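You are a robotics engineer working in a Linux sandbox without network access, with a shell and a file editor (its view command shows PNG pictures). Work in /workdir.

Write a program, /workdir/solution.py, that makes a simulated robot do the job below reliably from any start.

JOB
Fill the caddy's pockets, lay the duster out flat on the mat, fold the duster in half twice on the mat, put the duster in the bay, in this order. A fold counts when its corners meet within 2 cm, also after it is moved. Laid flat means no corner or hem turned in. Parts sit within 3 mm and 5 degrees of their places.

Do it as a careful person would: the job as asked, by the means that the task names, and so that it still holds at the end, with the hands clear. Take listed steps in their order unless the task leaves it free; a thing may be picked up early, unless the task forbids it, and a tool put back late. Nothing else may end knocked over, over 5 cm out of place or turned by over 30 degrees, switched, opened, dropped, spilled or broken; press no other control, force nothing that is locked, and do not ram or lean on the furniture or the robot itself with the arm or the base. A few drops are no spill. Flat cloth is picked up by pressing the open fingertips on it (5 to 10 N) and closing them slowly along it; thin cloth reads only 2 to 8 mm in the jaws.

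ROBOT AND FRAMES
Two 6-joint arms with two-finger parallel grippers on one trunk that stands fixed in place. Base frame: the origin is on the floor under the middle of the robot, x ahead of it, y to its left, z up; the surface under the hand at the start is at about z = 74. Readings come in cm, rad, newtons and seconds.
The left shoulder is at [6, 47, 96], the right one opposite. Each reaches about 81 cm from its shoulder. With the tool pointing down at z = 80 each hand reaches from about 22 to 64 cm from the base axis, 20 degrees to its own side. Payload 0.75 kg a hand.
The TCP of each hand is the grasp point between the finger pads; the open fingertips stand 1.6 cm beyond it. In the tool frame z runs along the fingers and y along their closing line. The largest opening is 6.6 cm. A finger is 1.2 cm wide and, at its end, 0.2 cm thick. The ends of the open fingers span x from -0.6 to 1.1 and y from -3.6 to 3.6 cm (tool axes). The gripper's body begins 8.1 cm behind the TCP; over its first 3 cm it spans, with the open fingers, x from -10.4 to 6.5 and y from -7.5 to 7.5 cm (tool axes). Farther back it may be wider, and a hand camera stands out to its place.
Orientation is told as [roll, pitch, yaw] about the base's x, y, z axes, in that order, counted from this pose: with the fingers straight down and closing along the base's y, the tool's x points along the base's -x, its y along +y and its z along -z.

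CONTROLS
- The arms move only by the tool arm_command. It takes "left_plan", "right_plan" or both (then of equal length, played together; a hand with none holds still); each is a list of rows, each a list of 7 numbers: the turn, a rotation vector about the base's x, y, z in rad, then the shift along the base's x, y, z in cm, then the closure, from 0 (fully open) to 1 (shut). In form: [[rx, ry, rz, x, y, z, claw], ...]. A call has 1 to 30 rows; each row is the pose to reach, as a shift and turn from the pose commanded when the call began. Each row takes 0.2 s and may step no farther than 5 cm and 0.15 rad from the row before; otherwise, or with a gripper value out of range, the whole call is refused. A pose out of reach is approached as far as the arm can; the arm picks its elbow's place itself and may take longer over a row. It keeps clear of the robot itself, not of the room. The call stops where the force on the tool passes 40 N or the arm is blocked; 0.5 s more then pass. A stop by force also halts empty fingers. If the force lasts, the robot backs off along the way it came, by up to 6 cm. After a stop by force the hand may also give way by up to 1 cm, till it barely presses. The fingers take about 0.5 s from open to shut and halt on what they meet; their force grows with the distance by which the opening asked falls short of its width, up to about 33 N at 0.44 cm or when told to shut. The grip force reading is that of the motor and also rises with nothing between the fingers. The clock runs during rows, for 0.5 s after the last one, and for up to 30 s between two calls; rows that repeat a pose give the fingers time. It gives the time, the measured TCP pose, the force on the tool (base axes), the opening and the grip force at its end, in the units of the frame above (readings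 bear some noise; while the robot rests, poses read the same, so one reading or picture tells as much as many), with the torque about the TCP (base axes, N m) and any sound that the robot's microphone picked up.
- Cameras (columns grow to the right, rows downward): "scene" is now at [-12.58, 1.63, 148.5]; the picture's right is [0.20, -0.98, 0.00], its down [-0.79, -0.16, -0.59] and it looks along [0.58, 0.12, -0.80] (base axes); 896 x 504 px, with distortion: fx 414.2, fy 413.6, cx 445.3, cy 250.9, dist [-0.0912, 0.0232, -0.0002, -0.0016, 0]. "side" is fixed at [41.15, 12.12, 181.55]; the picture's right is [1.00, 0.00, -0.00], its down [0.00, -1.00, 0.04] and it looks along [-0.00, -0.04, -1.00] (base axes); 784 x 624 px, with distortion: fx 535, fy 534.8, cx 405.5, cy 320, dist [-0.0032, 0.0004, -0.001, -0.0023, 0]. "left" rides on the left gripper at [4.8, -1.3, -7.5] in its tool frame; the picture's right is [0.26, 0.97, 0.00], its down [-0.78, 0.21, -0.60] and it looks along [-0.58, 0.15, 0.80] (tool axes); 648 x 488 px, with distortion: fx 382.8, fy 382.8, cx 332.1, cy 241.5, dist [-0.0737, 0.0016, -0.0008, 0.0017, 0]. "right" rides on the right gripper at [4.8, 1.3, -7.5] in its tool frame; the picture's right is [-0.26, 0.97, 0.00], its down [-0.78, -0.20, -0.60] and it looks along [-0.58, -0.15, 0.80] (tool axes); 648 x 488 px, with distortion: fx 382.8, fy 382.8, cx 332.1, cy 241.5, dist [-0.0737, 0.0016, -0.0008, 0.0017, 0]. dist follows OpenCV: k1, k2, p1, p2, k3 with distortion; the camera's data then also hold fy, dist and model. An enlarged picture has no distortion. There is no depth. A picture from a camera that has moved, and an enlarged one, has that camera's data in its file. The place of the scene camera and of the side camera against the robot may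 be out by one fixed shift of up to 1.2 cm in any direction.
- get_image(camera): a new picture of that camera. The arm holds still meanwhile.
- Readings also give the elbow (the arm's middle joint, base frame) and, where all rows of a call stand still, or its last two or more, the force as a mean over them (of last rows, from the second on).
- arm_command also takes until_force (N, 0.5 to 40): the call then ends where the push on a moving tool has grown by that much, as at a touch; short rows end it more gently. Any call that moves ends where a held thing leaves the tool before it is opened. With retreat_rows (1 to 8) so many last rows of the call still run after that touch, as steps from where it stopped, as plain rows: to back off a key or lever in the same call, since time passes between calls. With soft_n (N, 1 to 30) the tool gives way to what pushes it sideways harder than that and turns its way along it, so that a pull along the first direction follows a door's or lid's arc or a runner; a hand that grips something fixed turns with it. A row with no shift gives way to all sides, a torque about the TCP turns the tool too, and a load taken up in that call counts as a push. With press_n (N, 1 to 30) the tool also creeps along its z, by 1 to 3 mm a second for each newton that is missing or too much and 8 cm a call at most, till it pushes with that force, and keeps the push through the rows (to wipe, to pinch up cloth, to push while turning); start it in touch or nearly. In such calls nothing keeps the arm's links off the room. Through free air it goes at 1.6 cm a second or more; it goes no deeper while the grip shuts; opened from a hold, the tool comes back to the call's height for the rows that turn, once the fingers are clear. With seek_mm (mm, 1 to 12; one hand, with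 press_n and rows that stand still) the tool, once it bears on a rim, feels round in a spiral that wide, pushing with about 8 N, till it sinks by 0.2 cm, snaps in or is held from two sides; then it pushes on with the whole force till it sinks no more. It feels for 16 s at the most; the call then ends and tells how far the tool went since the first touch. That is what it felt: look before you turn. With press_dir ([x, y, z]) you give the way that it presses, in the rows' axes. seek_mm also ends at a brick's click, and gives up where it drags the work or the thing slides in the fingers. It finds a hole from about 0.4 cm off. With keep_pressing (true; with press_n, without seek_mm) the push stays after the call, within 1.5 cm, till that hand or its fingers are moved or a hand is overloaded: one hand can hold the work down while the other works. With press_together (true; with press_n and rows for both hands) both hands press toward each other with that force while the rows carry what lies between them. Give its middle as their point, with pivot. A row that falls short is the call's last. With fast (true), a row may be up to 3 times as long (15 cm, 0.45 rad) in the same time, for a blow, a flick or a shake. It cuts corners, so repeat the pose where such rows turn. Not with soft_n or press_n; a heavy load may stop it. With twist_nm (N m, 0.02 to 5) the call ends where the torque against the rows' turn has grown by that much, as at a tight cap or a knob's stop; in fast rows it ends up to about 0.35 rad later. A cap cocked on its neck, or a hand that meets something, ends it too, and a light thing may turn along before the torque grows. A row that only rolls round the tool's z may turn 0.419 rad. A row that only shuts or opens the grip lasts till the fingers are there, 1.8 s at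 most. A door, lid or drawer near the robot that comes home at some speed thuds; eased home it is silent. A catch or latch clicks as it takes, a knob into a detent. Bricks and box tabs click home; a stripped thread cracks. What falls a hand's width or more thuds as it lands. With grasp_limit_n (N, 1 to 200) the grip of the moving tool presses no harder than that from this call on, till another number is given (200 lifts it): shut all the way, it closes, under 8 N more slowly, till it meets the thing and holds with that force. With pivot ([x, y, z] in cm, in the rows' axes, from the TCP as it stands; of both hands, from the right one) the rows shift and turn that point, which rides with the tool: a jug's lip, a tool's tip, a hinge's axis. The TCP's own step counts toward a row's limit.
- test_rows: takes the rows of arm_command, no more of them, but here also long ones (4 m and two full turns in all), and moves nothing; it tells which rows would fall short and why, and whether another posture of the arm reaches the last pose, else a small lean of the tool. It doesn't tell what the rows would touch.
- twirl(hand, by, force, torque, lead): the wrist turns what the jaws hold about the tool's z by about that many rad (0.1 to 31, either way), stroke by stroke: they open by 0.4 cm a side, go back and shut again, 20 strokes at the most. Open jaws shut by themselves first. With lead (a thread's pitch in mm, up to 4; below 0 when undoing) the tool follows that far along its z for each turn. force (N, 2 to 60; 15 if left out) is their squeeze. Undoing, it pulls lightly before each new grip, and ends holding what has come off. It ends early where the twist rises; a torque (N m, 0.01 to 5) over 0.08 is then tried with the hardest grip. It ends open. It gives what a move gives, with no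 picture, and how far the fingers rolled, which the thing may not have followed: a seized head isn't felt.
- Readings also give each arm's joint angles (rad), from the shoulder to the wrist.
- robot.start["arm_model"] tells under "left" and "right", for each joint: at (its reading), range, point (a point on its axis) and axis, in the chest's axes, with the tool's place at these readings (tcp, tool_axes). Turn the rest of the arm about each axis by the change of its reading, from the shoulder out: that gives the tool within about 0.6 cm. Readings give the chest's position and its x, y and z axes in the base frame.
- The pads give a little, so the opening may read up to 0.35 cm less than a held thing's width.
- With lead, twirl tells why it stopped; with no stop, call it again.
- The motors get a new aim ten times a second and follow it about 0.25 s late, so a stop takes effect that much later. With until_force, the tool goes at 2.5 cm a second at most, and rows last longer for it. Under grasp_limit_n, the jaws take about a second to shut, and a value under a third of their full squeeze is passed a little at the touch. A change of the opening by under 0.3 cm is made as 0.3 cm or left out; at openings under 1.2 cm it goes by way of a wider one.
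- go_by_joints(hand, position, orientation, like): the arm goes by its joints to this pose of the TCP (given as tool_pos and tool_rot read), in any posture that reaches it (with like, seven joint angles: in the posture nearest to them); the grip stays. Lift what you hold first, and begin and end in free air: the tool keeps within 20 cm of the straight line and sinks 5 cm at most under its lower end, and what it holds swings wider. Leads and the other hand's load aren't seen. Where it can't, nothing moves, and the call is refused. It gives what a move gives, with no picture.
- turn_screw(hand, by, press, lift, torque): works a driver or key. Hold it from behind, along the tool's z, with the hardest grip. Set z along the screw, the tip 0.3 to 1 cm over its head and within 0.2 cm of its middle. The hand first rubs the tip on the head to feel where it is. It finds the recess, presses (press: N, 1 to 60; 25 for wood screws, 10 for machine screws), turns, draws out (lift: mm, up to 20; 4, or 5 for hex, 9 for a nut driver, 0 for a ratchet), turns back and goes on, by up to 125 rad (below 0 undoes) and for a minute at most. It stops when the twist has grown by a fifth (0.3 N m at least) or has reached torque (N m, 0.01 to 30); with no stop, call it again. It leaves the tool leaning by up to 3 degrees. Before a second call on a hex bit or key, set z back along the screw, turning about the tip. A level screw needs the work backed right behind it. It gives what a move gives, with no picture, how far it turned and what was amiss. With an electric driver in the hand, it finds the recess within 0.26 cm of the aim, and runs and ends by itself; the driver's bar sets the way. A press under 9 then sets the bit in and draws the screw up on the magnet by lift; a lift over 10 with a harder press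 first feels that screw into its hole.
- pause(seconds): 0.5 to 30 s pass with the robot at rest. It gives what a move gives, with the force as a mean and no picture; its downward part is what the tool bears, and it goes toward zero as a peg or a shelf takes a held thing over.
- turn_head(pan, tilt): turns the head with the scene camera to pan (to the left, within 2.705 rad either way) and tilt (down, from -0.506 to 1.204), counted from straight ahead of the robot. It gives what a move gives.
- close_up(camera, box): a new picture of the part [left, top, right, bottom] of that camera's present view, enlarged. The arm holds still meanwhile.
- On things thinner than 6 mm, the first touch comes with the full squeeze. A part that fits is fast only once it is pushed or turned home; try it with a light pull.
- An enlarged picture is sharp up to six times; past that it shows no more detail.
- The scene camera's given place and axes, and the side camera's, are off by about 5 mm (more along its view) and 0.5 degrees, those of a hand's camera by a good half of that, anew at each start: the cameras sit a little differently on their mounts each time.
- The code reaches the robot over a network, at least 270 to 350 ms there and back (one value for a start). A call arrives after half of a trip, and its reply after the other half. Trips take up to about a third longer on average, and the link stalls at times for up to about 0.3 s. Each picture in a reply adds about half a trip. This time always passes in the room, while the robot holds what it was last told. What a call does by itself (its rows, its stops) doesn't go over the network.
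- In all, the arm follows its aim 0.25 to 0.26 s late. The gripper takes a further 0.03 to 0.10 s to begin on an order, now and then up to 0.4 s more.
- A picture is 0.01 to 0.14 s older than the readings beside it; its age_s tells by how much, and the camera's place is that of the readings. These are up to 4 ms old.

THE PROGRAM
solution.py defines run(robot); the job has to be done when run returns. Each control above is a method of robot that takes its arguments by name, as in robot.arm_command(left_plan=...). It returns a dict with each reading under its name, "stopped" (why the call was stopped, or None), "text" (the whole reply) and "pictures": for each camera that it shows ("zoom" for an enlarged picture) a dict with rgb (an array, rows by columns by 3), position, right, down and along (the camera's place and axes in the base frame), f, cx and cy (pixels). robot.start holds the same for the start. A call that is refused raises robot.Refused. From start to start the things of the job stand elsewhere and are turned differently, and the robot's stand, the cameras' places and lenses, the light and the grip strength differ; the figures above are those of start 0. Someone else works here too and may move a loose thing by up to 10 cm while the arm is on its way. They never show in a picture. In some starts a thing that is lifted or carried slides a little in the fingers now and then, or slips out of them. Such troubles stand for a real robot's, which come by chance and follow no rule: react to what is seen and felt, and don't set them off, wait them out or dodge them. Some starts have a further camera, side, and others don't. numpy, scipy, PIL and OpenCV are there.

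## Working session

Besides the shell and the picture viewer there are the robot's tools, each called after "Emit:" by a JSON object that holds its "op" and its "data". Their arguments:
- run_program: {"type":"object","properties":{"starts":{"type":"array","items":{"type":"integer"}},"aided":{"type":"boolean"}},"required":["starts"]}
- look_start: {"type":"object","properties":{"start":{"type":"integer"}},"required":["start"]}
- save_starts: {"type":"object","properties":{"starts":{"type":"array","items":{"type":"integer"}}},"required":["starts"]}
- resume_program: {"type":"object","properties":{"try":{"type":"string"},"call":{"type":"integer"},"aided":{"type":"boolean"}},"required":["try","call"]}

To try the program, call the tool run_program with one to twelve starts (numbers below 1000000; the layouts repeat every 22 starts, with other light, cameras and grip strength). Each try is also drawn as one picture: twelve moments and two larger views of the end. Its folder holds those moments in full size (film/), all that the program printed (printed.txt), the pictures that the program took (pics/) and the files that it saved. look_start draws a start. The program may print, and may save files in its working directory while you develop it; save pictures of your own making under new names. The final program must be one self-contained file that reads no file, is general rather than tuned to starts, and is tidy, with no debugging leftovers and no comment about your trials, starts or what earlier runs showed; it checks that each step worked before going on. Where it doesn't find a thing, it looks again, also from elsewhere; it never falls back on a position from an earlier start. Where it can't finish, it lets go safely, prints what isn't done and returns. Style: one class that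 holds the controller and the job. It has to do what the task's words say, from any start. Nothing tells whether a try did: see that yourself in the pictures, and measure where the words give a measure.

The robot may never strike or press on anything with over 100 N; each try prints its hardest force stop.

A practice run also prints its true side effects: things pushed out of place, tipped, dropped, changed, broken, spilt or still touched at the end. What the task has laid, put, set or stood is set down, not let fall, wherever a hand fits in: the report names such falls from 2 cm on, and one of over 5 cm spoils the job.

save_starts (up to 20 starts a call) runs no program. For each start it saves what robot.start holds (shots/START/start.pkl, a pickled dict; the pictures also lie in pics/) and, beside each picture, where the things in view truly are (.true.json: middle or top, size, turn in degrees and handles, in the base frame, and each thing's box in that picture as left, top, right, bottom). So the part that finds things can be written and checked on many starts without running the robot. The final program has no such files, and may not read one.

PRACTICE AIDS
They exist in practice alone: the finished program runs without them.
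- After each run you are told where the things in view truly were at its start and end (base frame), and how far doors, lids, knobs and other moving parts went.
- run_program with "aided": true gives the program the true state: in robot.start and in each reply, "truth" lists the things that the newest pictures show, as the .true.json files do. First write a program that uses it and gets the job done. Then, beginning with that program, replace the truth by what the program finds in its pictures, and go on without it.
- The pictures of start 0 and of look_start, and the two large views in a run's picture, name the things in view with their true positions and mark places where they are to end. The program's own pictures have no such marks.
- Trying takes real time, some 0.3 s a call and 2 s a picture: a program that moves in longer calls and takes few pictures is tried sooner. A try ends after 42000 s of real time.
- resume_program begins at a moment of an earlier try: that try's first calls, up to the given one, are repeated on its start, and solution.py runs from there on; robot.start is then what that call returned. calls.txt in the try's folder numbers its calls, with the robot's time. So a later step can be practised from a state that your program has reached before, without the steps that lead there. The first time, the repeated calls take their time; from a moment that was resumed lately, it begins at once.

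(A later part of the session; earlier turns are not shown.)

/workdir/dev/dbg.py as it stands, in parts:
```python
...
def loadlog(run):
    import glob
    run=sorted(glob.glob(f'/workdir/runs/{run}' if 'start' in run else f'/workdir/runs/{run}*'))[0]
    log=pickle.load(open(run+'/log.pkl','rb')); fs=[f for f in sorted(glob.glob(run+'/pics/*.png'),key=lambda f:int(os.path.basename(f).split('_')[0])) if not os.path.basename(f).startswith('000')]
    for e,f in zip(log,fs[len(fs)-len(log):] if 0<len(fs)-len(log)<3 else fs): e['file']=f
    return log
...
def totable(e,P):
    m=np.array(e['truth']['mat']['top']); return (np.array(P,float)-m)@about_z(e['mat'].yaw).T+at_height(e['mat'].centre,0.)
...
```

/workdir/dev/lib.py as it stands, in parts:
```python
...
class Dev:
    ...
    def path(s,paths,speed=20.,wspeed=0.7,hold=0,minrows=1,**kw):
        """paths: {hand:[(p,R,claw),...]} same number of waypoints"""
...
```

```bash
cd /workdir; for d in runs/044_start16 runs/044_start20 runs/047_start10 runs/047_start19 runs/050_start8 runs/050_start9 runs/052_start0 runs/052_start1 runs/052_start10 runs/052_start16 runs/052_start3 runs/052_start5 runs/052_start8 runs/052_start9 runs/062_start9 runs/063_start9 runs/077_start9 runs/078_start9 runs/080_start0 runs/080_start14 runs/095_start14 runs/095_start6; do echo == $d; grep -i -B2 -A5 "scoop" $d/log.txt | cut -c1-210 | head -12; done | head -220
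```

```text
== runs/044_start16
[420|p74|t943|r4303]   down r [40.11 -2.99 75.38] o=0.21
[425|p75|t952|r4344] LOOK 0.24 at [-0.81 -4.6 ] [14.03 14.63] -2 [0.84 0.87 1.36 1.63] 1.08 true 0.48 top 3.3 [29.3, 1.7, 25.9, 3.6, 28.8, 26.3]
[426|p76|t952|r4346] SCOOP
[429|p76|t960|r4362]   at r e=[-0.08  0.06  0.02] lean=-1 F=1.2
[432|p76|t967|r4403]    STOPPED stopped in row 3 (right hand): the held thing left the tool; the commanded pose is now the measured one
[433|p76|t968|r4406]   up r [ 38.74 -14.21  75.5 ] o=0.0 g=26.3
[433|p76|t968|r4406]   down r [ 38.74 -14.21  75.5 ] o=0.0
[437|p77|t976|r4441] LOOK 0.46 at [-0.32  2.54] [14.45 27.78] 1 [0.58 0.95 1.53 2.5 ] 1.26 true 0.48 top 2.9 [29.5, 1.6, 28.0, 1.5, 29.0, 28.4]
== runs/044_start20
[325|p64|t772|r3495]   up l [39.93  6.65 75.88] o=0.38 g=23.6
[333|p66|t788|r3619] LOOK 0.26 at [-5.95 -8.46] [15.26 14.97] -4 [1.04 1.37 0.6  1.35] 1.56 true 0.27 top 3.7 [2.0, 2.5, 2.3, 1.1, 3.3, 2.0]
[334|p67|t788|r3622] SCOOP
[337|p67|t797|r3652]   at r e=[-0.02  0.03  0.01] lean=-1 F=5.7
[342|p67|t812|r3755]   up r [38.13 -3.16 75.37] o=0.38 g=23.8
[350|p68|t831|r3875] BAY [ 0.17 -2.26] [15.86 14.82] [0.53 1.4  0.5  0.93] 1.01 over 0.27
[350|p68|t831|r3875] STOWED True 3.8 [[56.4, -33.2, 74.7], [58.2, -33.2, 74.5], [60.1, -33.8, 74.5], [57.2, -33.3, 74.7]] 77.4
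[350|p68|t831|r3875] DONE []
== runs/047_start10
[149|p14|t375|r1953] LOOK 0.25 at [-7.95  5.  ] [13.98 15.09] 5 [0.31 0.18 0.33 0.66] 0.41 true 0.26 top 2.9 [4.1, 4.5, 0.5, 1.0, 0.8, 4.6]
[149|p14|t375|r1953] ERR fold2 max 4.6 top 2.9 [0.28 0.87 0.1 ] [ 0.57 -3.23  0.1 ] [-0.22  1.18  0.6 ] [-0.62  1.18  0.3 ]
[149|p14|t375|r1953] SCOOP
[152|p14|t383|r1978]   at r e=[-0.37 -0.13 -0.1 ] lean=-1 F=7.0
[155|p14|t388|r2026]   up r [ 35.81 -10.47  74.95] o=0.48 g=16.7
[161|p15|t399|r2091] LOOK 0.26 at [ -4.9  -11.06] [13.99 16.05] -7 [1.46 1.38 0.24 1.28] 1.27 true 0.26 top 3.3 [4.0, 2.3, 2.8, 1.1, 2.1, 4.4]
[161|p15|t399|r2091] ERR moved max 4.4 top 3.3 [0.1 1.4 0.1] [ 0.1 -2.6  0.1] [ 0.7 -0.5  0.9] [-0.9  1.7  0.4]
[162|p16|t399|r2094] LOOK 0.26 at [ -4.9  -11.06] [13.99 16.04] -7 [1.48 1.38 0.24 1.29] 1.27 true 0.26 top 3.3 [4.0, 2.3, 2.8, 1.1, 2.1, 4.4]
== runs/047_start19
[184|p16|t490|r2639] LOOK 0.24 at [-0.81  5.06] [14.18 14.73] -2 [0.56 0.93 0.55 0.67] 1.01 true 0.26 top 3.2 [13.1, 10.8, 4.1, 3.0, 2.4, 12.9]
[184|p16|t490|r2639] ERR fold2 max 13.1 top 3.2 [2.67 3.03 0.1 ] [-4.52 -7.95  0.4 ] [1.99 0.72 0.1 ] [-0.14  4.2   0.1 ]
[184|p16|t490|r2639] SCOOP
[187|p16|t498|r2670]   at r e=[-0.09  0.11  0.08] lean=-1 F=4.0
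[190|p16|t503|r2720]   up r [38.9  -6.31 74.78] o=0.36 g=31.0
[197|p17|t516|r2790] LOOK 0.27 at [  0.57 -10.15] [15.26 15.09] 5 [0.91 0.96 0.69 0.65] 1.14 true 0.26 top 3.1 [11.8, 10.4, 2.9, 2.2, 1.5, 12.0]
[197|p17|t516|r2790] ERR moved max 12.0 top 3.1 [2.07 2.65 0.1 ] [-3.82 -7.61  0.3 ] [1.59 1.24 0.1 ] [0.16 3.73 0.1 ]
[198|p18|t516|r2792] LOOK 0.27 at [  0.56 -10.15] [15.25 15.09] 5 [0.91 0.93 0.68 0.63] 1.14 true 0.26 top 3.1 [11.8, 10.4, 2.9, 2.2, 1.5, 12.0]
== runs/050_start8
[213|p24|t472|r2535]   at r e=[-1.49 -1.75  9.74] lean=9 F=0.2
[218|p24|t479|r2547]   up r [44.34  0.28 85.49] o=0.0 g=25.1
[219|p25|t479|r2548] ERR scooped max 4.0 top 2.9 | in-bot [ 0.42 -0.37  0.6 ] | in-top [ 2.56 -0.84  0.3 ] | top [-0.38 -2.03  2.8 ]
[222|p26|t485|r2559] LOOK 0.26 at [-0.83 -0.73] [15.07 14.9 ] -3 [0.64 0.29 0.5  0.78] 1.90 true 0.28 top 2.9 [3.5, 4.0, 2.2, 0.8, 2.7, 2.9]
[222|p26|t485|r2559]   quad [15.42 15.62 14.81 13.82] [0.25 1.1  0.31 0.36] stray 1.23 bow 0.71 skew 0.16
[222|p26|t485|r2560] pair (np.float64(0.35), np.float64(1.0))
[225|p26|t496|r2596]   at l e=[0.02 0.09 0.16] lean=40 F=5.4 r e=[0.04 0.13 0.18] lean=40 F=2.6
[228|p26|t509|r2726]   up l [39.19 13.03 75.92] o=0.19 g=33.4 r [48.48  2.9  75.28] o=0.23 g=32.8
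== runs/050_start9
[207|p24|t479|r2720]   at r e=[-0.02  0.15  0.18] lean=-1 F=1.2
[210|p24|t484|r2758]   up r [40.59  3.83 75.81] o=0.42 g=32.3
[211|p25|t484|r2761] ERR scooped max 2.0 top 4.2 | in-bot [ 1.53 -0.41  0.  ] | in-top [2.   0.02 0.  ] | top [ 2.02 -0.28  0.1 ]
[215|p26|t491|r2816] ERR held3 0.00 max 1.9 top 4.1 | in-bot [ 1.4 -0.5  0. ] | in-top [ 1.9  -0.21  0.  ] | top [ 1.7  -0.41  0.3 ]
[218|p27|t496|r2855] ERR held3 0.80 max 1.8 top 4.7 | in-bot [ 1.4 -0.5  0. ] | in-top [ 1.8  -0.31  0.  ] | top [ 1.4 -0.7  0.3]
[222|p28|t504|r2881] LOOK 0.26 at [  2.88 -10.96] [14.46 15.27] -5 [0.6  0.78 0.59 0.82] 0.93 true 0.26 top 2.3 [1.5, 1.5, 0.7, 0.4, 0.3, 1.8]
[222|p28|t504|r2881]   quad [13.27 15.05 15.74 15.67] [0.63 0.04 1.08 0.15] stray 0.74 bow 0.12 skew 0.16
[222|p28|t504|r2881] ERR moved max 1.8 top 2.3 | in-bot [ 1.4 -0.5  0. ] | in-top [ 1.8  -0.31  0.  ] | top [ 1.3 -0.6  0.3]
== runs/052_start0
[492|p64|t1134|r4415]   at l e=[-0.1   0.18 -0.1 ] lean=-1 F=3.5
[495|p64|t1141|r4451]   up l [42.45 11.73 75.3 ] o=0.42 g=33.2
[495|p64|t1141|r4451] SCOOP left True
[498|p64|t1145|r4476]   laid left [42.65  5.58 75.36] [ 0.    0.24 -0.97] 0.4
[501|p65|t1152|r4496] LOOK 0.26 at [-10.04  -7.9 ] [15.   15.15 15.07 14.69] 2 [1.24 0.56 0.8  0.4 ] 1.00 0.09 true 0.26 top 3.1 [1.3, 0.9, 0.6, 2.1, 1.5, 1.4]
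[502|p66|t1152|r4498] ERR tidy max 2.1 top 3.1 | inL [ 0.21  0.9  -0.2 ] | inR [-0.18  1.4  -0.3 ] | outR [ 1.3  -0.12 -0.3 ]
[505|p67|t1160|r4511]   hand [13.37 15.04 15.6  15.85] [1.45 1.56 1.42 0.2 ] 1.28 0.29 True [-0.24 -0.22]
[505|p67|t1160|r4511] STOW 0 7 0.6
--
[512|p68|t1175|r4576]   up r [38.71  4.79 75.49] o=0.3 g=33.1
[512|p68|t1175|r4576]   down r [38.71  4.79 75.49] o=0.3
[516|p68|t1184|r4610] SCOOP right False
== runs/052_start1
[503|p61|t1144|r4529]   up l [37.5   8.14 75.5 ] o=0.26 g=33.6
[503|p61|t1144|r4529]   down l [37.5   8.14 75.5 ] o=0.26
[506|p61|t1152|r4561] SCOOP left False
[507|p62|t1152|r4562] LOOK 0.28 at [-10.79  -0.45] [16.32 15.02 15.48 16.31] -1 [1.39 2.17 0.67 0.45] 1.76 0.18 true 0.27 top 2.9 [0.6, 2.1, 0.8, 2.1, 1.8, 2.5]
[508|p63|t1152|r4564] ERR tidy max 2.5 top 2.9 | inL [-1.11  1.79  0.3 ] | inR [-1.21  1.39 -0.1 ] | outR [-0.6 -0.6  0. ]
[511|p64|t1161|r4576]   hand [13.81 15.47 15.82 16.98] [1.44 1.96 1.26 0.58] 1.54 0.15 True [-0.   -0.45]
[511|p64|t1161|r4576] STOW 3.5 7 0.6
[515|p65|t1169|r4598]   at r e=[0.08 0.09 0.08] lean=26 F=2.0
[518|p65|t1174|r4629]   up r [40.64  7.52 76.94] o=0.26 g=32.9
[518|p65|t1174|r4629]   down r [40.64  7.52 76.94] o=0.26
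[522|p65|t1185|r4663] SCOOP right False
[523|p66|t1185|r4665] LOOK 0.28 at [-10.69  -0.38] [16.66 15.33 15.46 15.99] -1 [1.66 2.2  0.85 0.22] 1.78 0.15 true 0.28 top 2.8 [0.6, 2.2, 1.2, 2.1, 1.9, 2.5]
== runs/052_start10
[334|p49|t766|r2619]   at r e=[-0.15 -0.18 -0.11] lean=-1 F=7.2
[337|p49|t771|r2656]   up r [ 35.6  -16.82  75.14] o=0.36 g=25.9
[337|p49|t771|r2656] SCOOP right True
[340|p49|t776|r2685]   laid right [ 35.88 -23.82  76.23] [ 0.01  0.56 -0.83] 0.36
[343|p50|t782|r2707] LOOK 0.28 at [-8.45 -7.83] [17.28 14.41 14.83 16.85] 4 [2.03 1.35 0.3  0.47] 1.85 0.20 true 0.28 top 3.2 [1.6, 1.7, 0.7, 3.2, 2.5, 2.2]
[344|p51|t782|r2709] ERR tidy max 3.2 top 3.2 | inL [-2.9  1.3 -0.5] | inR [-2.2  1.1 -0.6] | outR [-1.5 -0.4 -0.5]
[347|p52|t790|r2720]   hand [17.71 14.67 13.12 16.15] [1.59 1.7  0.89 0.1 ] 1.41 0.31 True [-0.12  0.29]
[347|p52|t790|r2720] STOW 0 7 0.6
[351|p53|t797|r2734]   at r e=[-0.11 -0.11 -0.02] lean=-1 F=1.2
[355|p53|t810|r2798]   up r [ 35.68 -23.04  75.52] o=0.32 g=26.0
[355|p53|t810|r2798] SCOOP right True
[360|p53|t820|r2864]   laid right [ 49.1  -61.73  75.76] [-0.    0.57 -0.82] 0.31
== runs/052_start16
[430|p62|t992|r3614]   at r e=[-0.07 -0.02 -0.05] lean=-1 F=0.7
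[433|p62|t999|r3664]   up r [ 37.34 -12.87  75.43] o=0.32 g=32.8
[433|p62|t999|r3664] SCOOP right True
[436|p62|t1004|r3706]   laid right [ 37.53 -21.98  75.3 ] [ 0.02  0.56 -0.83] 0.32
[439|p63|t1010|r3725] LOOK 0.27 at [ -3.64 -11.77] [15.57 14.93 14.91 15.06] 3 [0.35 0.58 0.57 0.17] 0.62 0.04 true 0.27 top 2.7 [0.7, 0.9, 2.2, 2.1, 1.0, 1.9]
[440|p64|t1010|r3726] ERR tidy max 2.2 top 2.7 | inL [ 1.67  1.33 -0.2 ] | inR [ 1.07  1.52 -0.5 ] | outR [ 1.58  1.03 -1.1 ]
[443|p65|t1018|r3736]   hand [16.31 14.99 12.66 15.35] [0.23 1.32 1.05 0.35] 0.90 0.28 True [0.   0.08]
[443|p65|t1018|r3736] STOW 0 7 0.0
--
[451|p66|t1032|r3792]   up r [ 36.97 -21.44  75.52] o=0.29 g=33.2
[451|p66|t1032|r3792]   down r [ 36.97 -21.44  75.52] o=0.29
[454|p66|t1040|r3814] SCOOP right False
== runs/052_start3
[648|p72|t1546|r6099]   up l [41.83  7.39 75.65] o=0.26 g=26.6
[648|p72|t1546|r6099]   down l [41.83  7.39 75.65] o=0.26
[651|p72|t1554|r6145] SCOOP left False
[652|p73|t1554|r6147] LOOK 0.26 at [-8.03 -1.92] [13.23 15.13 15.34 16.59] -18 [0.55 0.84 0.8  1.34] 0.94 0.16 true 0.27 top 3.1 [3.0, 3.1, 1.0, 0.6, 1.2, 3.4]
[653|p74|t1554|r6149] ERR tidy max 3.4 top 3.1 | inL [-0.51  0.8  -0.2 ] | inR [-1.    0.49 -0.3 ] | outR [-2.18 -2.22 -0.3 ]
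[657|p75|t1564|r6169]   hand [11.74 15.85 15.33 16.69] [0.66 0.06 0.95 1.08] 0.66 0.21 False [-0.05 -0.31]
[657|p75|t1564|r6169] STOW 3.5 7 0.0
[661|p76|t1573|r6191]   at r e=[ 0.16 -0.01 -0.01] lean=9 F=5.5
[664|p76|t1579|r6224]   up r [42.87  5.99 76.65] o=0.0 g=21.2
[664|p76|t1579|r6224]   down r [42.87  5.99 76.65] o=0.0
[667|p76|t1588|r6237] SCOOP right False
[668|p77|t1588|r6239] LOOK 0.26 at [-8.11 -2.44] [13.14 15.4  15.35 16.67] -19 [0.71 0.87 0.94 1.05] 1.05 0.13 true 0.28 top 3.0 [3.0, 3.1, 1.0, 0.5, 1.3, 3.4]
== runs/052_start5
[244|p53|t539|r1443]   at l e=[-0.11  0.08 -0.02] lean=-1 F=1.3
[247|p53|t545|r1480]   up l [39.63  7.63 75.16] o=0.42 g=30.3
[247|p53|t545|r1480] SCOOP left True
[250|p53|t549|r1508]   laid left [40.13  1.15 75.27] [ 0.    0.11 -0.99] 0.42
[253|p54|t556|r1523] LOOK 0.25 at [-8.93 -7.32] [13.33 14.55 15.56 15.31] 0 [0.81 0.45 1.08 0.13] 1.08 0.23 true 0.27 top 2.8 [3.4, 3.4, 1.1, 1.9, 2.2, 3.1]
[254|p55|t556|r1525] ERR tidy max 3.4 top 2.8 | inL [ 0.1  0.7 -0.8] | inR [-2.61 -1.29 -1.2 ] | outR [ 0.79 -1.3  -1.2 ]
[257|p56|t566|r1538]   hand [15.18 13.6  13.9  15.59] [0.51 0.26 2.16 0.29] 1.61 0.18 True [-0.51  0.17]
[257|p56|t566|r1538] STOW 0 7 0.0
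[261|p57|t574|r1552]   at r e=[-0.03 -0.15 -0.03] lean=-1 F=5.8
[265|p57|t582|r1592]   up r [41.2   3.59 76.97] o=0.34 g=30.3
[265|p57|t582|r1592] SCOOP right True
[270|p57|t593|r1661]   laid right [ 56.   -36.95  77.31] [ 0.   -0.01 -1.  ] 0.34
== runs/052_start8
[402|p54|t938|r3500]   at r e=[-0.1  -0.17 -0.06] lean=-1 F=0.9
[405|p54|t943|r3536]   up r [35.15  5.89 74.71] o=0.42 g=33.1
[405|p54|t943|r3536] SCOOP right True
[408|p54|t948|r3570]   laid right [35.46 -3.11 76.72] [-0.    0.55 -0.83] 0.42
[412|p55|t957|r3593] LOOK 0.26 at [-10.34  -7.79] [14.34 14.85 15.4  15.45] 11 [0.43 0.49 0.82 0.15] 0.65 0.08 true 0.26 top 2.3 [1.7, 0.7, 0.9, 1.6, 1.1, 1.0]
[413|p56|t957|r3595] ERR tidy max 1.7 top 2.3 | inL [ 0.3  0.4 -0.8] | inR [-0.41  0.5  -0.8 ] | outR [ 1.   -0.39 -1.2 ]
[416|p57|t966|r3611]   hand [15.76 14.89 13.09 15.37] [0.54 0.93 1.72 0.33] 1.37 0.24 True [-0.35  0.12]
[416|p57|t966|r3611] STOW 3.5 7 0.0
[420|p58|t974|r3632]   at r e=[-0.12 -0.03 -0.02] lean=-1 F=4.7
[423|p58|t980|r3670]   up r [39.66 -1.98 74.57] o=0.99 g=29.3
[423|p58|t980|r3670] SCOOP right True
[428|p58|t990|r3726]   laid right [ 55.21 -41.38  76.97] [ 0. -0. -1.] 0.99
== runs/052_start9
[411|p57|t882|r3218]   at r e=[-0.31 -0.18 -0.11] lean=-1 F=2.3
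[415|p57|t890|r3277]   up r [ 39.02 -11.23  75.26] o=0.42 g=32.2
[415|p57|t890|r3277] SCOOP right True
[418|p57|t895|r3325]   laid right [ 39.1  -20.14  75.53] [ 0.01  0.56 -0.83] 0.38
[421|p58|t901|r3347] LOOK 0.25 at [-2.12 -9.11] [15.41 15.27 14.04 15.1 ] -10 [1.71 0.39 0.7  0.33] 1.45 0.11 true 0.26 top 3.5 [2.9, 0.1, 0.4, 2.8, 2.9, 0.5]
[422|p59|t901|r3349] ERR tidy max 2.9 top 3.5 | inL [-1.79  1.91 -1.1 ] | inR [-1.69  1.81 -1.5 ] | outR [-1.69  1.71 -1.6 ]
[425|p60|t909|r3363]   hand [15.72 15.34 14.02 15.42] [1.21 0.8  2.48 0.82] 1.79 0.11 True [-0.51  0.43]
[425|p60|t909|r3363] STOW 0 7 0.0
--
[433|p61|t924|r3431]   up r [ 36.01 -18.96  75.63] o=0.29 g=32.3
[433|p61|t924|r3431]   down r [ 36.01 -18.96  75.63] o=0.29
[436|p61|t931|r3455] SCOOP right False
== runs/062_start9
[19|p7|t538|r123] LOOK 0.31 at [-0.06  1.92] [16.19 23.69 12.1  22.  ] 27 [4.05 0.33 3.4  2.21] 2.55 0.69 true 0.32 top 4.4 [17.6, 7.0, 6.8, 8.4, 14.9, 9.8]
[22|p7|t546|r136]   at r e=[0.04 0.04 0.12] lean=-1 F=2.8
[24|p8|t549|r159] ERR scoop shut max 17.4 top 4.0 | inL [-2.47  9.01 -0.4 ] | inR [-2.73 -8.39 -0.4 ] | outR [ 2.68 -4.71  1.4 ]
[24|p8|t549|r159]    spans upper/lower [ 5.6 17.4] o 0.23 F [-2.7, -4.2, 4.4] z 0.14
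[25|p8|t551|r168]   up r [ 41.45 -10.38  75.  ] o=0.23 g=32.3
[26|p9|t551|r171] ERR scoop up max 17.5 top 4.1 | inL [-2.07  9.11 -0.3 ] | inR [-3.03 -8.39 -0.3 ] | outR [ 2.58 -4.91  1.5 ]
[26|p9|t551|r171]    spans upper/lower [ 5.75 17.52] o 0.23 F [-0.4, 0.4, -2.9] z 1.00
[28|p10|t554|r189] ERR dragged max 17.6 top 8.5 | inL [-3.17 10.01 -0.4 ] | inR [-4.03 -7.59 -0.4 ] | outR [ 1.89 -4.11  0.9 ]
[28|p10|t554|r189]      tip [ 44.26 -24.83  80.14] o 0.23 top corner-tip [ 0.29 11.81 -5.64]
[32|p10|t563|r226]   laid right [ 43.98 -57.22  75.81] [-0.    0.57 -0.82] 0.23
[33|p11|t563|r229] ERR downbay max 16.8 top 4.7 | inL [-3.76 12.51 -2.8 ] | inR [-7.49  3.53 -2.8 ] | outR [-0.41 -3.8  -0.5 ]
== runs/063_start9
[28|p9|t559|r267] LOOK 0.27 at [-3.95 -5.11] [15.46 15.09 14.76 15.62] 12 [0.6  0.39 0.73 0.1 ] 0.80 0.06 true 0.26 top 2.2 [0.6, 2.5, 1.9, 0.3, 1.9, 0.7]
[31|p9|t566|r282]   at r e=[-0.03  0.15 -0.01] lean=-1 F=1.0
[33|p10|t570|r310] ERR scoop shut max 2.5 top 3.4 | inL [-0.3  0.2  0. ] | inR [-0.7  0.5 -0.1] | outR [ 1.1 -1.3 -0.2]
[33|p10|t570|r310]    spans upper/lower [1.71 0.51] o 0.53 F [-1.5, -2.5, 6.0] z 0.64
[34|p10|t572|r324]   up r [ 36.87 -13.96  75.83] o=0.34 g=32.3
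[35|p11|t572|r327] ERR scoop up max 2.3 top 4.7 | inL [-0.2  0.2 -0.1] | inR [-0.6  0.5 -0.2] | outR [ 1.  -1.1 -0.3]
[35|p11|t572|r327]    spans upper/lower [1.52 0.51] o 0.34 F [0.1, 0.0, -2.2] z 1.83
[37|p12|t576|r356] ERR dragged max 2.3 top 7.7 | inL [-0.2  0.1 -0.1] | inR [-0.5  0.5 -0.2] | outR [ 0.69 -1.5  -0.3 ]
[37|p12|t576|r356]      tip [ 44.31 -28.6   79.92] o 0.34 top corner-tip [ 5.22  9.96 -5.52]
[41|p12|t584|r414]   laid right [ 44.07 -57.21  75.81] [ 0.    0.57 -0.82] 0.34
[42|p13|t584|r418] ERR downbay max 1.3 top 4.1 | inL [-0.1  0.4 -0.1] | inR [-0.2  0.7 -0.3] | outR [ 0.5 -0.4 -0.6]
== runs/077_start9
[64|p15|t654|r670]   up r [39.61 -9.81 75.16] o=0.9 g=28.0
[64|p15|t654|r670] NIP right True 3.25 0.9
[65|p16|t654|r674] ERR scoop max 2.4 top 3.4 | inL [0.  1.  0.2] | inR [-0.7  1.2  0.5] | outR [-1.6  -0.79  0.3 ] | spans [1.81 0.79]
[74|p17|t672|r762] ERR bay max 4.1 top 2.7 | inL [0.2 0.9 0.1] | inR [-0.5  1.   0.5] | outR [-2.31 -2.29  0.1 ] | spans [3.25 0.81]
[77|p18|t677|r779]   hand [15.67 16.66 15.58 15.02] [1.64 1.63 1.53 0.09] 1.65 0.09 True [0.56 1.93] -3
== runs/078_start9
[4|p1|t648|r15]   at r e=[0.03 0.06 0.03] lean=-1 F=1.7
[6|p1|t658|r69]   up r [ 39.54 -11.87  75.22] o=0.44 g=31.7
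[7|p2|t658|r72] ERR scoop 2.5 max 1.4 top 3.3 | inL [0.  0.9 0.1] | inR [-0.9  1.   0.2] | outR [-1.2  0.7  0.3] | spans [1.42 0.91]
[9|p3|t661|r100] ERR towed max 1.6 top 8.8 | inL [-0.2  0.9  0.2] | inR [-1.1  0.9  0.2] | outR [-1.4  0.6  0.4] | spans [1.57 0.9 ]
[14|p4|t670|r131] LOOK 0.27 at [  0.74 -14.33] [15.76 15.5  14.31 15.5 ] 6 [1.1  0.2  0.74 0.12] 1.03 0.10 true 0.27 top 1.9 [0.9, 0.5, 1.4, 0.9, 1.3, 1.4]
[14|p4|t670|r131] ERR laid max 1.4 top 1.9 | inL [0.  0.9 0.2] | inR [-0.9  1.   0.2] | outR [-1.2  0.6  0.4] | spans [1.4  0.91]
[17|p4|t677|r141]   at r e=[-0.11  0.    0.05] lean=-1 F=1.9
[19|p4|t686|r177] PASS right [  0.74 -12.33] [-0.42 16.33] draw
--
[46|p10|t736|r314]   at r e=[-0.08  0.1  -0.11] lean=-1 F=1.5
[48|p10|t741|r346]   up r [39.66 -9.12 75.18] o=0.4 g=31.6
[49|p11|t741|r348] ERR scoop 3.0 max 1.2 top 3.3 | inL [0.  0.8 0.1] | inR [-0.7  0.9  0.2] | outR [-0.8  0.3  0.4] | spans [0.94 0.71]
== runs/080_start0
[606|p83|t1413|r6165]   at r e=[0.03 0.09 0.08] lean=-1 F=0.8
[608|p83|t1418|r6193]   up r [43.    0.17 75.31] o=0.38 g=33.4
[608|p83|t1418|r6193] SCOOP True
[609|p84|t1418|r6196] ERR scoop max 2.1 top 4.2 [-0.77  1.91] [-0.47  1.91] [0.72 1.09]
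[619|p85|t1439|r6283] ERR bay max 3.0 top 2.6 [-0.19  0.5 ] [0.01 0.6 ] [ 1.59 -1.02]
[619|p85|t1439|r6283]   bay [18.32 15.28 15.46 15.5 ] [1.27 1.09 0.61 0.27] 0.95 0.13 False [ 1.47 -0.77] -7 over 1.7 true [ 1.2 -0.6]
[621|p86|t1442|r6288] LOOK 0.34 at [  5.55 -47.71] [21.86 13.9  20.31 16.68] -7 [2.55 2.55 2.85 0.34] 3.90 0.24 true 0.28 top 2.6 [0.2, 2.9, 2.7, 0.5, 3.0, 0.6]
[621|p86|t1442|r6288] ERR after scoop max 3.0 top 2.6 [-0.19  0.5 ] [0.01 0.6 ] [ 1.59 -1.02]
[622|p87|t1442|r6290] ERR end max 3.0 top 2.6 [-0.19  0.5 ] [0.01 0.6 ] [ 1.59 -1.02]
[622|p87|t1442|r6290] RESULT False mat 2.4 bay 3.0
[623|p88|t1442|r6292] LOOK 0.34 at [  5.54 -47.71] [21.74 13.94 20.51 16.67] -7 [2.55 2.44 2.94 0.33] 3.90 0.24 true 0.28 top 2.6 [0.2, 2.9, 2.7, 0.5, 3.0, 0.6]
[623|p88|t1442|r6305] pair None
== runs/080_start14
[518|p75|t1210|r5547]   at r e=[0.33 0.3  0.27] lean=-1 F=1.1
[520|p75|t1214|r5574]   up r [41.11 -3.04 75.18] o=0.21 g=13.8
[523|p75|t1223|r5600] SCOOP False
[524|p76|t1223|r5601] ERR scoop max 6.9 top 2.5 [-0.4  1.6] [-0.   1.9] [ 3.3 -4.2]
[525|p77|t1223|r5603] LOOK 0.30 at [-0.54 -1.19] [16.36 14.99 17.83 17.05] -2 [1.6  0.92 1.07 2.72] 1.90 0.17 true 0.31 top 2.5 [1.6, 5.3, 6.9, 0.5, 6.9, 1.9]
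```

```bash
cd /workdir; cat > dev/t60.py <<'E'
from dbg import *
import glob
for run in sorted(glob.glob('/workdir/runs/098_start*'))+['/workdir/runs/096_start8','/workdir/runs/096_start9']:
    log=loadlog(os.path.basename(run)); prev=None
    for e in log:
        if 'err' in e and 'order' in e:
            C=totable(e,e['truth']['duster']['own_corners'])[e['order']]
            if e['err'][0] in('scoop',) and prev is not None:
                print(os.path.basename(run),e['n'],'abs move',*[np.round(d,1) for d in C-prev])
            prev=C
print(log[-1]['truth']['duster'])
E
cd dev; python3 t60.py; cat t53.py; cat t50.py
```

```text
098_start1 619 abs move [ 0.9 -0.2 -0.1] [ 0.9 -0.1  0. ] [ 0.8 -0.1 -0.1] [ 0.3 -0.9 -0.5]
098_start12 409 abs move [ 0.4 -0.3  0.1] [ 0.7 -0.1 -0.1] [ 0.6 -0.1 -0.1] [ 1.8 -1.5 -0.2]
098_start13 266 abs move [-0.1  0.5  0. ] [-0.1  0.5  0. ] [0.1 0.6 0. ] [0.4 0.  0.1]
098_start13 275 abs move [-1.8 -0.2  0. ] [-1.7 -0.3  0. ] [-1.5 -0.4 -0.1] [-1.3 -0.2  0.2]
098_start13 470 abs move [0.6 0.  0. ] [ 0.7  0.  -0.1] [ 0.7  0.  -0.1] [ 0.8 -0.6 -0.2]
098_start16 408 abs move [-0.   0.1  0. ] [0. 0. 0.] [0.1 0.1 0. ] [ 1.7 -2.  -0.3]
098_start16 416 abs move [0.7 0.2 0. ] [0.8 0.1 0.1] [0.9 0.1 0.1] [ 0.6 -0.1  0. ]
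098_start19 501 abs move [ 0.  -0.2  0. ] [ 0.  -0.2  0. ] [ 0.  -0.2  0. ] [ 0.4 -1.5 -0.1]
098_start6 431 abs move [-2.4  0.9  0. ] [-2.3  0.5  0. ] [-2.6  1.   0.2] [-1.  -0.3 -0.2]
098_start9 299 abs move [-0.1 -1.4  0. ] [-0.1 -1.3  0. ] [ 0.1 -1.4  0. ] [ 0.2 -1.4  0. ]
098_start9 556 abs move [-1.1  0.9  0. ] [-1.1  0.8  0. ] [-1.1  0.8  0. ] [-1.4 -0.2 -0.1]
096_start8 386 abs move [-0.9 -0.   0. ] [-0.8 -0.   0. ] [-0.7 -0.   0.1] [-0.7  0.1 -0.1]
096_start8 394 abs move [-0.3 -0.2  0. ] [-0.3 -0.1  0. ] [-0.3 -0.   0. ] [-0.3 -0.   0. ]
096_start9 299 abs move [-1.2  0.4  0. ] [-1.3  0.4  0. ] [-1.1  0.5 -0.1] [-0.9 -0.1  0. ]
096_start9 307 abs move [-0.6  0.5  0. ] [-0.6  0.6  0.1] [-0.7  0.5  0. ] [-0.6  0.5  0. ]
{'name': 'duster', 'centre': [42.1, -5.0, 74.7], 'corners': [[34.7, 6.4, 74.1], [29.5, -17.2, 74.1], [40.3, -14.1, 75.4], [59.9, 2.0, 74.1]], 'top_z': 78.2, 'own_corners': [[30.5, -11.8, 74.5], [42.3, 2.9, 74.6], [59.9, 2.0, 74.1], [34.7, 6.4, 74.1]], 'lies_open': 0.46}
import sys; sys.path.insert(0,'/workdir/dev')
from dbg import *
rows=[]
for r in('098_start1','098_start6','098_start9','098_start12','098_start13','098_start16','098_start19','096_start8'):
    log=loadlog(r)
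    for i,e in enumerate(log):
        if e['tag']=='probe scoop':
            pre=[x for x in log[:i] if x['tag']=='duster'][-1]; post=[x for x in log[i:i+6] if x['tag']=='bay'][:1]
            row=[]
            for x in [pre,e]+post:
                v=getview(x); C=totable(x,x['truth']['duster']['own_corners']); c=totable(x,[x['truth']['duster']['centre']])[0]
                g=np.mgrid[12:-12:-.075,12:-12:-.075].transpose(1,2,0); P=at_height(c[:2]+g,.8)
                im=sample(v.rgb,project(v,P),0.).astype(np.uint8)[:,:,::-1].copy()
                for k,j in enumerate(e['order']):
                    q=on_level(v,project(v,C[j]),.8); p=((12-(q-c)[:2])/.075)[::-1].astype(int); cv2.putText(im,str(k+1),(int(p[0])-4,int(p[1])+4),0,.4,(255,0,0),1)
                cv2.putText(im,f"{r[4:]} {x['n']} {norm(C[:,None]-C[None]).max():.1f} o{x['read']['right_opening']}",(3,14),0,.45,(255,255,255),1); row.append(im)
            rows.append(np.hstack(row+[row[0]*0]*(3-len(row))))
rows+=[rows[0]*0]*(len(rows)%2)
im=np.vstack([np.hstack(rows[i:i+2]) for i in range(0,len(rows),2)]); cv2.imwrite('v/s.png',im[:1280]); cv2.imwrite('v/s2.png',im[1280:])
import sys; sys.path.insert(0,'/workdir/dev')
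from dbg import *
from t49 import samples
ims=[]
for r,e in samples(sys.argv[2:]):
    if sys.argv[1] not in e['tag'] and sys.argv[1]!='all': continue
    v=getview(e); C=totable(e,e['truth']['duster']['own_corners']); im=v.rgb[:,:,::-1].copy()
    for k,i in enumerate(e['order']):
        p=project(v,C[i]).astype(int); cv2.circle(im,tuple(map(int,p)),3,(255,0,0),1); cv2.putText(im,str(k+1),(int(p[0])+4,int(p[1])+4),0,.45,(255,0,0),1)
    im=cv2.resize(im,(660,int(660*im.shape[0]/im.shape[1]))); o=np.zeros((440,660,3),np.uint8); o[:min(440,len(im))]=im[:440]
    cv2.putText(o,f"{r} {e['n']} {e['tag']} {norm(C[:,None]-C[None]).max():.1f} cam {v.place-C.mean(0)}",(3,14),0,.45,(255,255,255),1); ims.append(o)
ims+=[ims[0]*0]*(-len(ims)%3)
cv2.imwrite('v/s.png',np.vstack([np.hstack(ims[i:i+3]) for i in range(0,len(ims),3)]))
```

```bash
cd /workdir; cat dev/t49.py; cat dev/g2.py | head -60; python3 dev/t50.py "low 100" 098_start0 098_start1 098_start10 098_start12 098_start13 098_start14 098_start16 098_start19 098_start5 098_start6 098_start9; python3 -c "
import cv2; print(cv2.imread('v/s.png').shape)"
```

```text
import sys; sys.path.insert(0,'/workdir/dev')
from dbg import *
def samples(runs):
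  for r in runs:
    for e in loadlog(r):
      if str(e['tag']).startswith(('low','zoom')) and 'order' in e: yield r,e
def hems(v,c):
    side=level(across(unit(c[:2]-v.place[:2]))); U,W=np.arange(-5,3.5,.04),np.arange(3.2,-1.2,-.02)
    P=at_height(c,0.)+U[None,:,None]*side+W[:,None,None]*UP
    rgb=sample(v.rgb,project(v,P),0.)
    light=np.log(ndimage.gaussian_filter(rgb[...,0]+rgb[...,1],(.8,1.5))+12)
    drop=np.roll(light,2,0)-np.roll(light,-2,0)
    sm=ndimage.gaussian_filter(rgb,(1,1.5,0)); r,g,b=np.moveaxis(sm,-1,0)
    cloth=(r>.85*g)&(r-b>.12*(r+g+b)*.7+3)
    pk=(drop==ndimage.maximum_filter1d(drop,13,0))&(drop>.16)&np.roll(cloth,2,0)&np.roll(cloth,-2,0)
    return U,W,rgb,pk,cloth,side
if __name__=='__main__':
  ims=[]
  for r,e in samples(sys.argv[1:]):
    v=getview(e); C=totable(e,e['truth']['duster']['own_corners']); c=C.mean(0); U,W,rgb,pk,cloth,side=hems(v,c)
    im=np.clip(rgb[:,:,::-1]*1.2,0,255).astype(np.uint8); o=im.copy(); o[pk]=(255,0,255); o[cloth^ndimage.binary_erosion(cloth)]=(255,255,0)
    im=cv2.resize(np.hstack([im,o]),None,fx=2.1,fy=1.3,interpolation=cv2.INTER_NEAREST)
    cv2.putText(im,f"{r} {e['n']} {e['tag']} {norm(C[:,None]-C[None]).max():.1f}",(3,14),0,.5,(255,255,255),1); ims.append(im)
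  ims+=[ims[0]*0]*(len(ims)%2)
  cv2.imwrite('v/s.png',np.vstack([np.hstack(ims[i:i+2]) for i in range(0,len(ims),2)]))
from u3 import *
G0=((21,17.5,.95),(20.5,14,1.),(11,9.8,1.),(3.2,5.5,1.2),(2.2,3.2,.9),(1.8,1.3,.5))
class H(U):
    def views(s,azs=(100,65),c=None):
        c=s.corners().mean(0)[:2] if c is None else c
        for az in azs:
            for a in np.radians([az,az+10,az+20]):
                pose=tip_pose(at_height(c+12*toward(a),1.4),tool_axes(a+np.pi,.7))
                if reaches(s.arms[L],*pose) and s.is_clear(*pose,FULL_GAP):
                    s.travel({L:([(pose[0]+8*UP,pose[1],FULL_GAP)] if s.tip(L)[2]>TABLE+9 else [])+[pose]},speed=22,rest=2); s.tag='low %d'%np.degrees(a)
                    w=hand_view(s.arms[L],Bag(view=s.frame[L],reading=s.reading(L))) if 0 else s.glance(L)
                    px=project(w,np.vstack([box(c,4.5,0.),box(c,4.5,3.)])); size=np.array(w.rgb.shape[1::-1]); lo=np.clip(px.min(0),0,size-40); hi=np.clip(px.max(0),lo+39,size)
                    s.tag='zoom %d'%np.degrees(a); s.grab(L,[int(v) for v in np.r_[lo,hi]]); s.log[-1]['order']=s.order; s.log[-1]['err']=('',s.far,s.near); s.dump(); break
        s.tag=None; s.travel({L:[(s.goal(L)[0]+[-3,8,9],)]},speed=22)
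    def pts(s,end,pts,lean=0.,yaw=0.): return [(end+[0,b],z,tool_axes(yaw,lean,r),(0,1)) for b,z,r in pts]
    def lay(s,end,pts,tag,first=False,watch=False,speed=10,**k):
        P=s.pts(end,pts,**k)
        lead=[(s.tip(R_)[:2],11.,s.goal(R_)[1])] if first else [(end+[0,3],7.,tool_axes(0.,0.,.5),(0,1)),(end+[0,10],17.,tool_axes(0.,0.,.6),(0,1))]
        s.carry({R_:lead+P[:1]},speed=10,rest=3); s.rel(' hang')
        for p in P[1:]:
            s.lay_down({R_:[p]},speed)
            if watch: s.rel('  h%.1f'%p[1],s.tip(R_)[:2]+[0,4])
        return s.rel(tag,end+[0,8])
def strip_state(j,f='/workdir/runs/096_start5/s275.pkl'):
    j.restore(f); j.n=0; j.log=[]; j.pending=None; j.after_draw=None; j.began=time.monotonic(); sh=j.see_shape(); j.rel('strip'); return sh
def main(j):
    sh=strip_state(j); j.grip_across(sh); j.pending=None; j.save('held.pkl')
    end=np.maximum(j.mat.centre-[9.5,15],[38,-18])
    j.lay(end,G0,'G1',True,True); j.views(); j.save('g1.pkl')
    j.lay(end,G0,'G2'); j.views()
    at=j.pose(R_); j.back_out(R_,2.,4.); j.rel('free',end+[0,7]); j.save('free.pkl')
    j.travel({R_:[(at[0]-5*at[1][:,2]+4*UP,at[1],4.5),(at[0]-4*at[1][:,2],),(at[0]+.3*UP,)]},rest=1); j.correct({R_:at}); j.gather({R_:0.}); j.take_up([R_]); j.rel('regrip',end+[0,7])
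(2640, 1980, 3)
```

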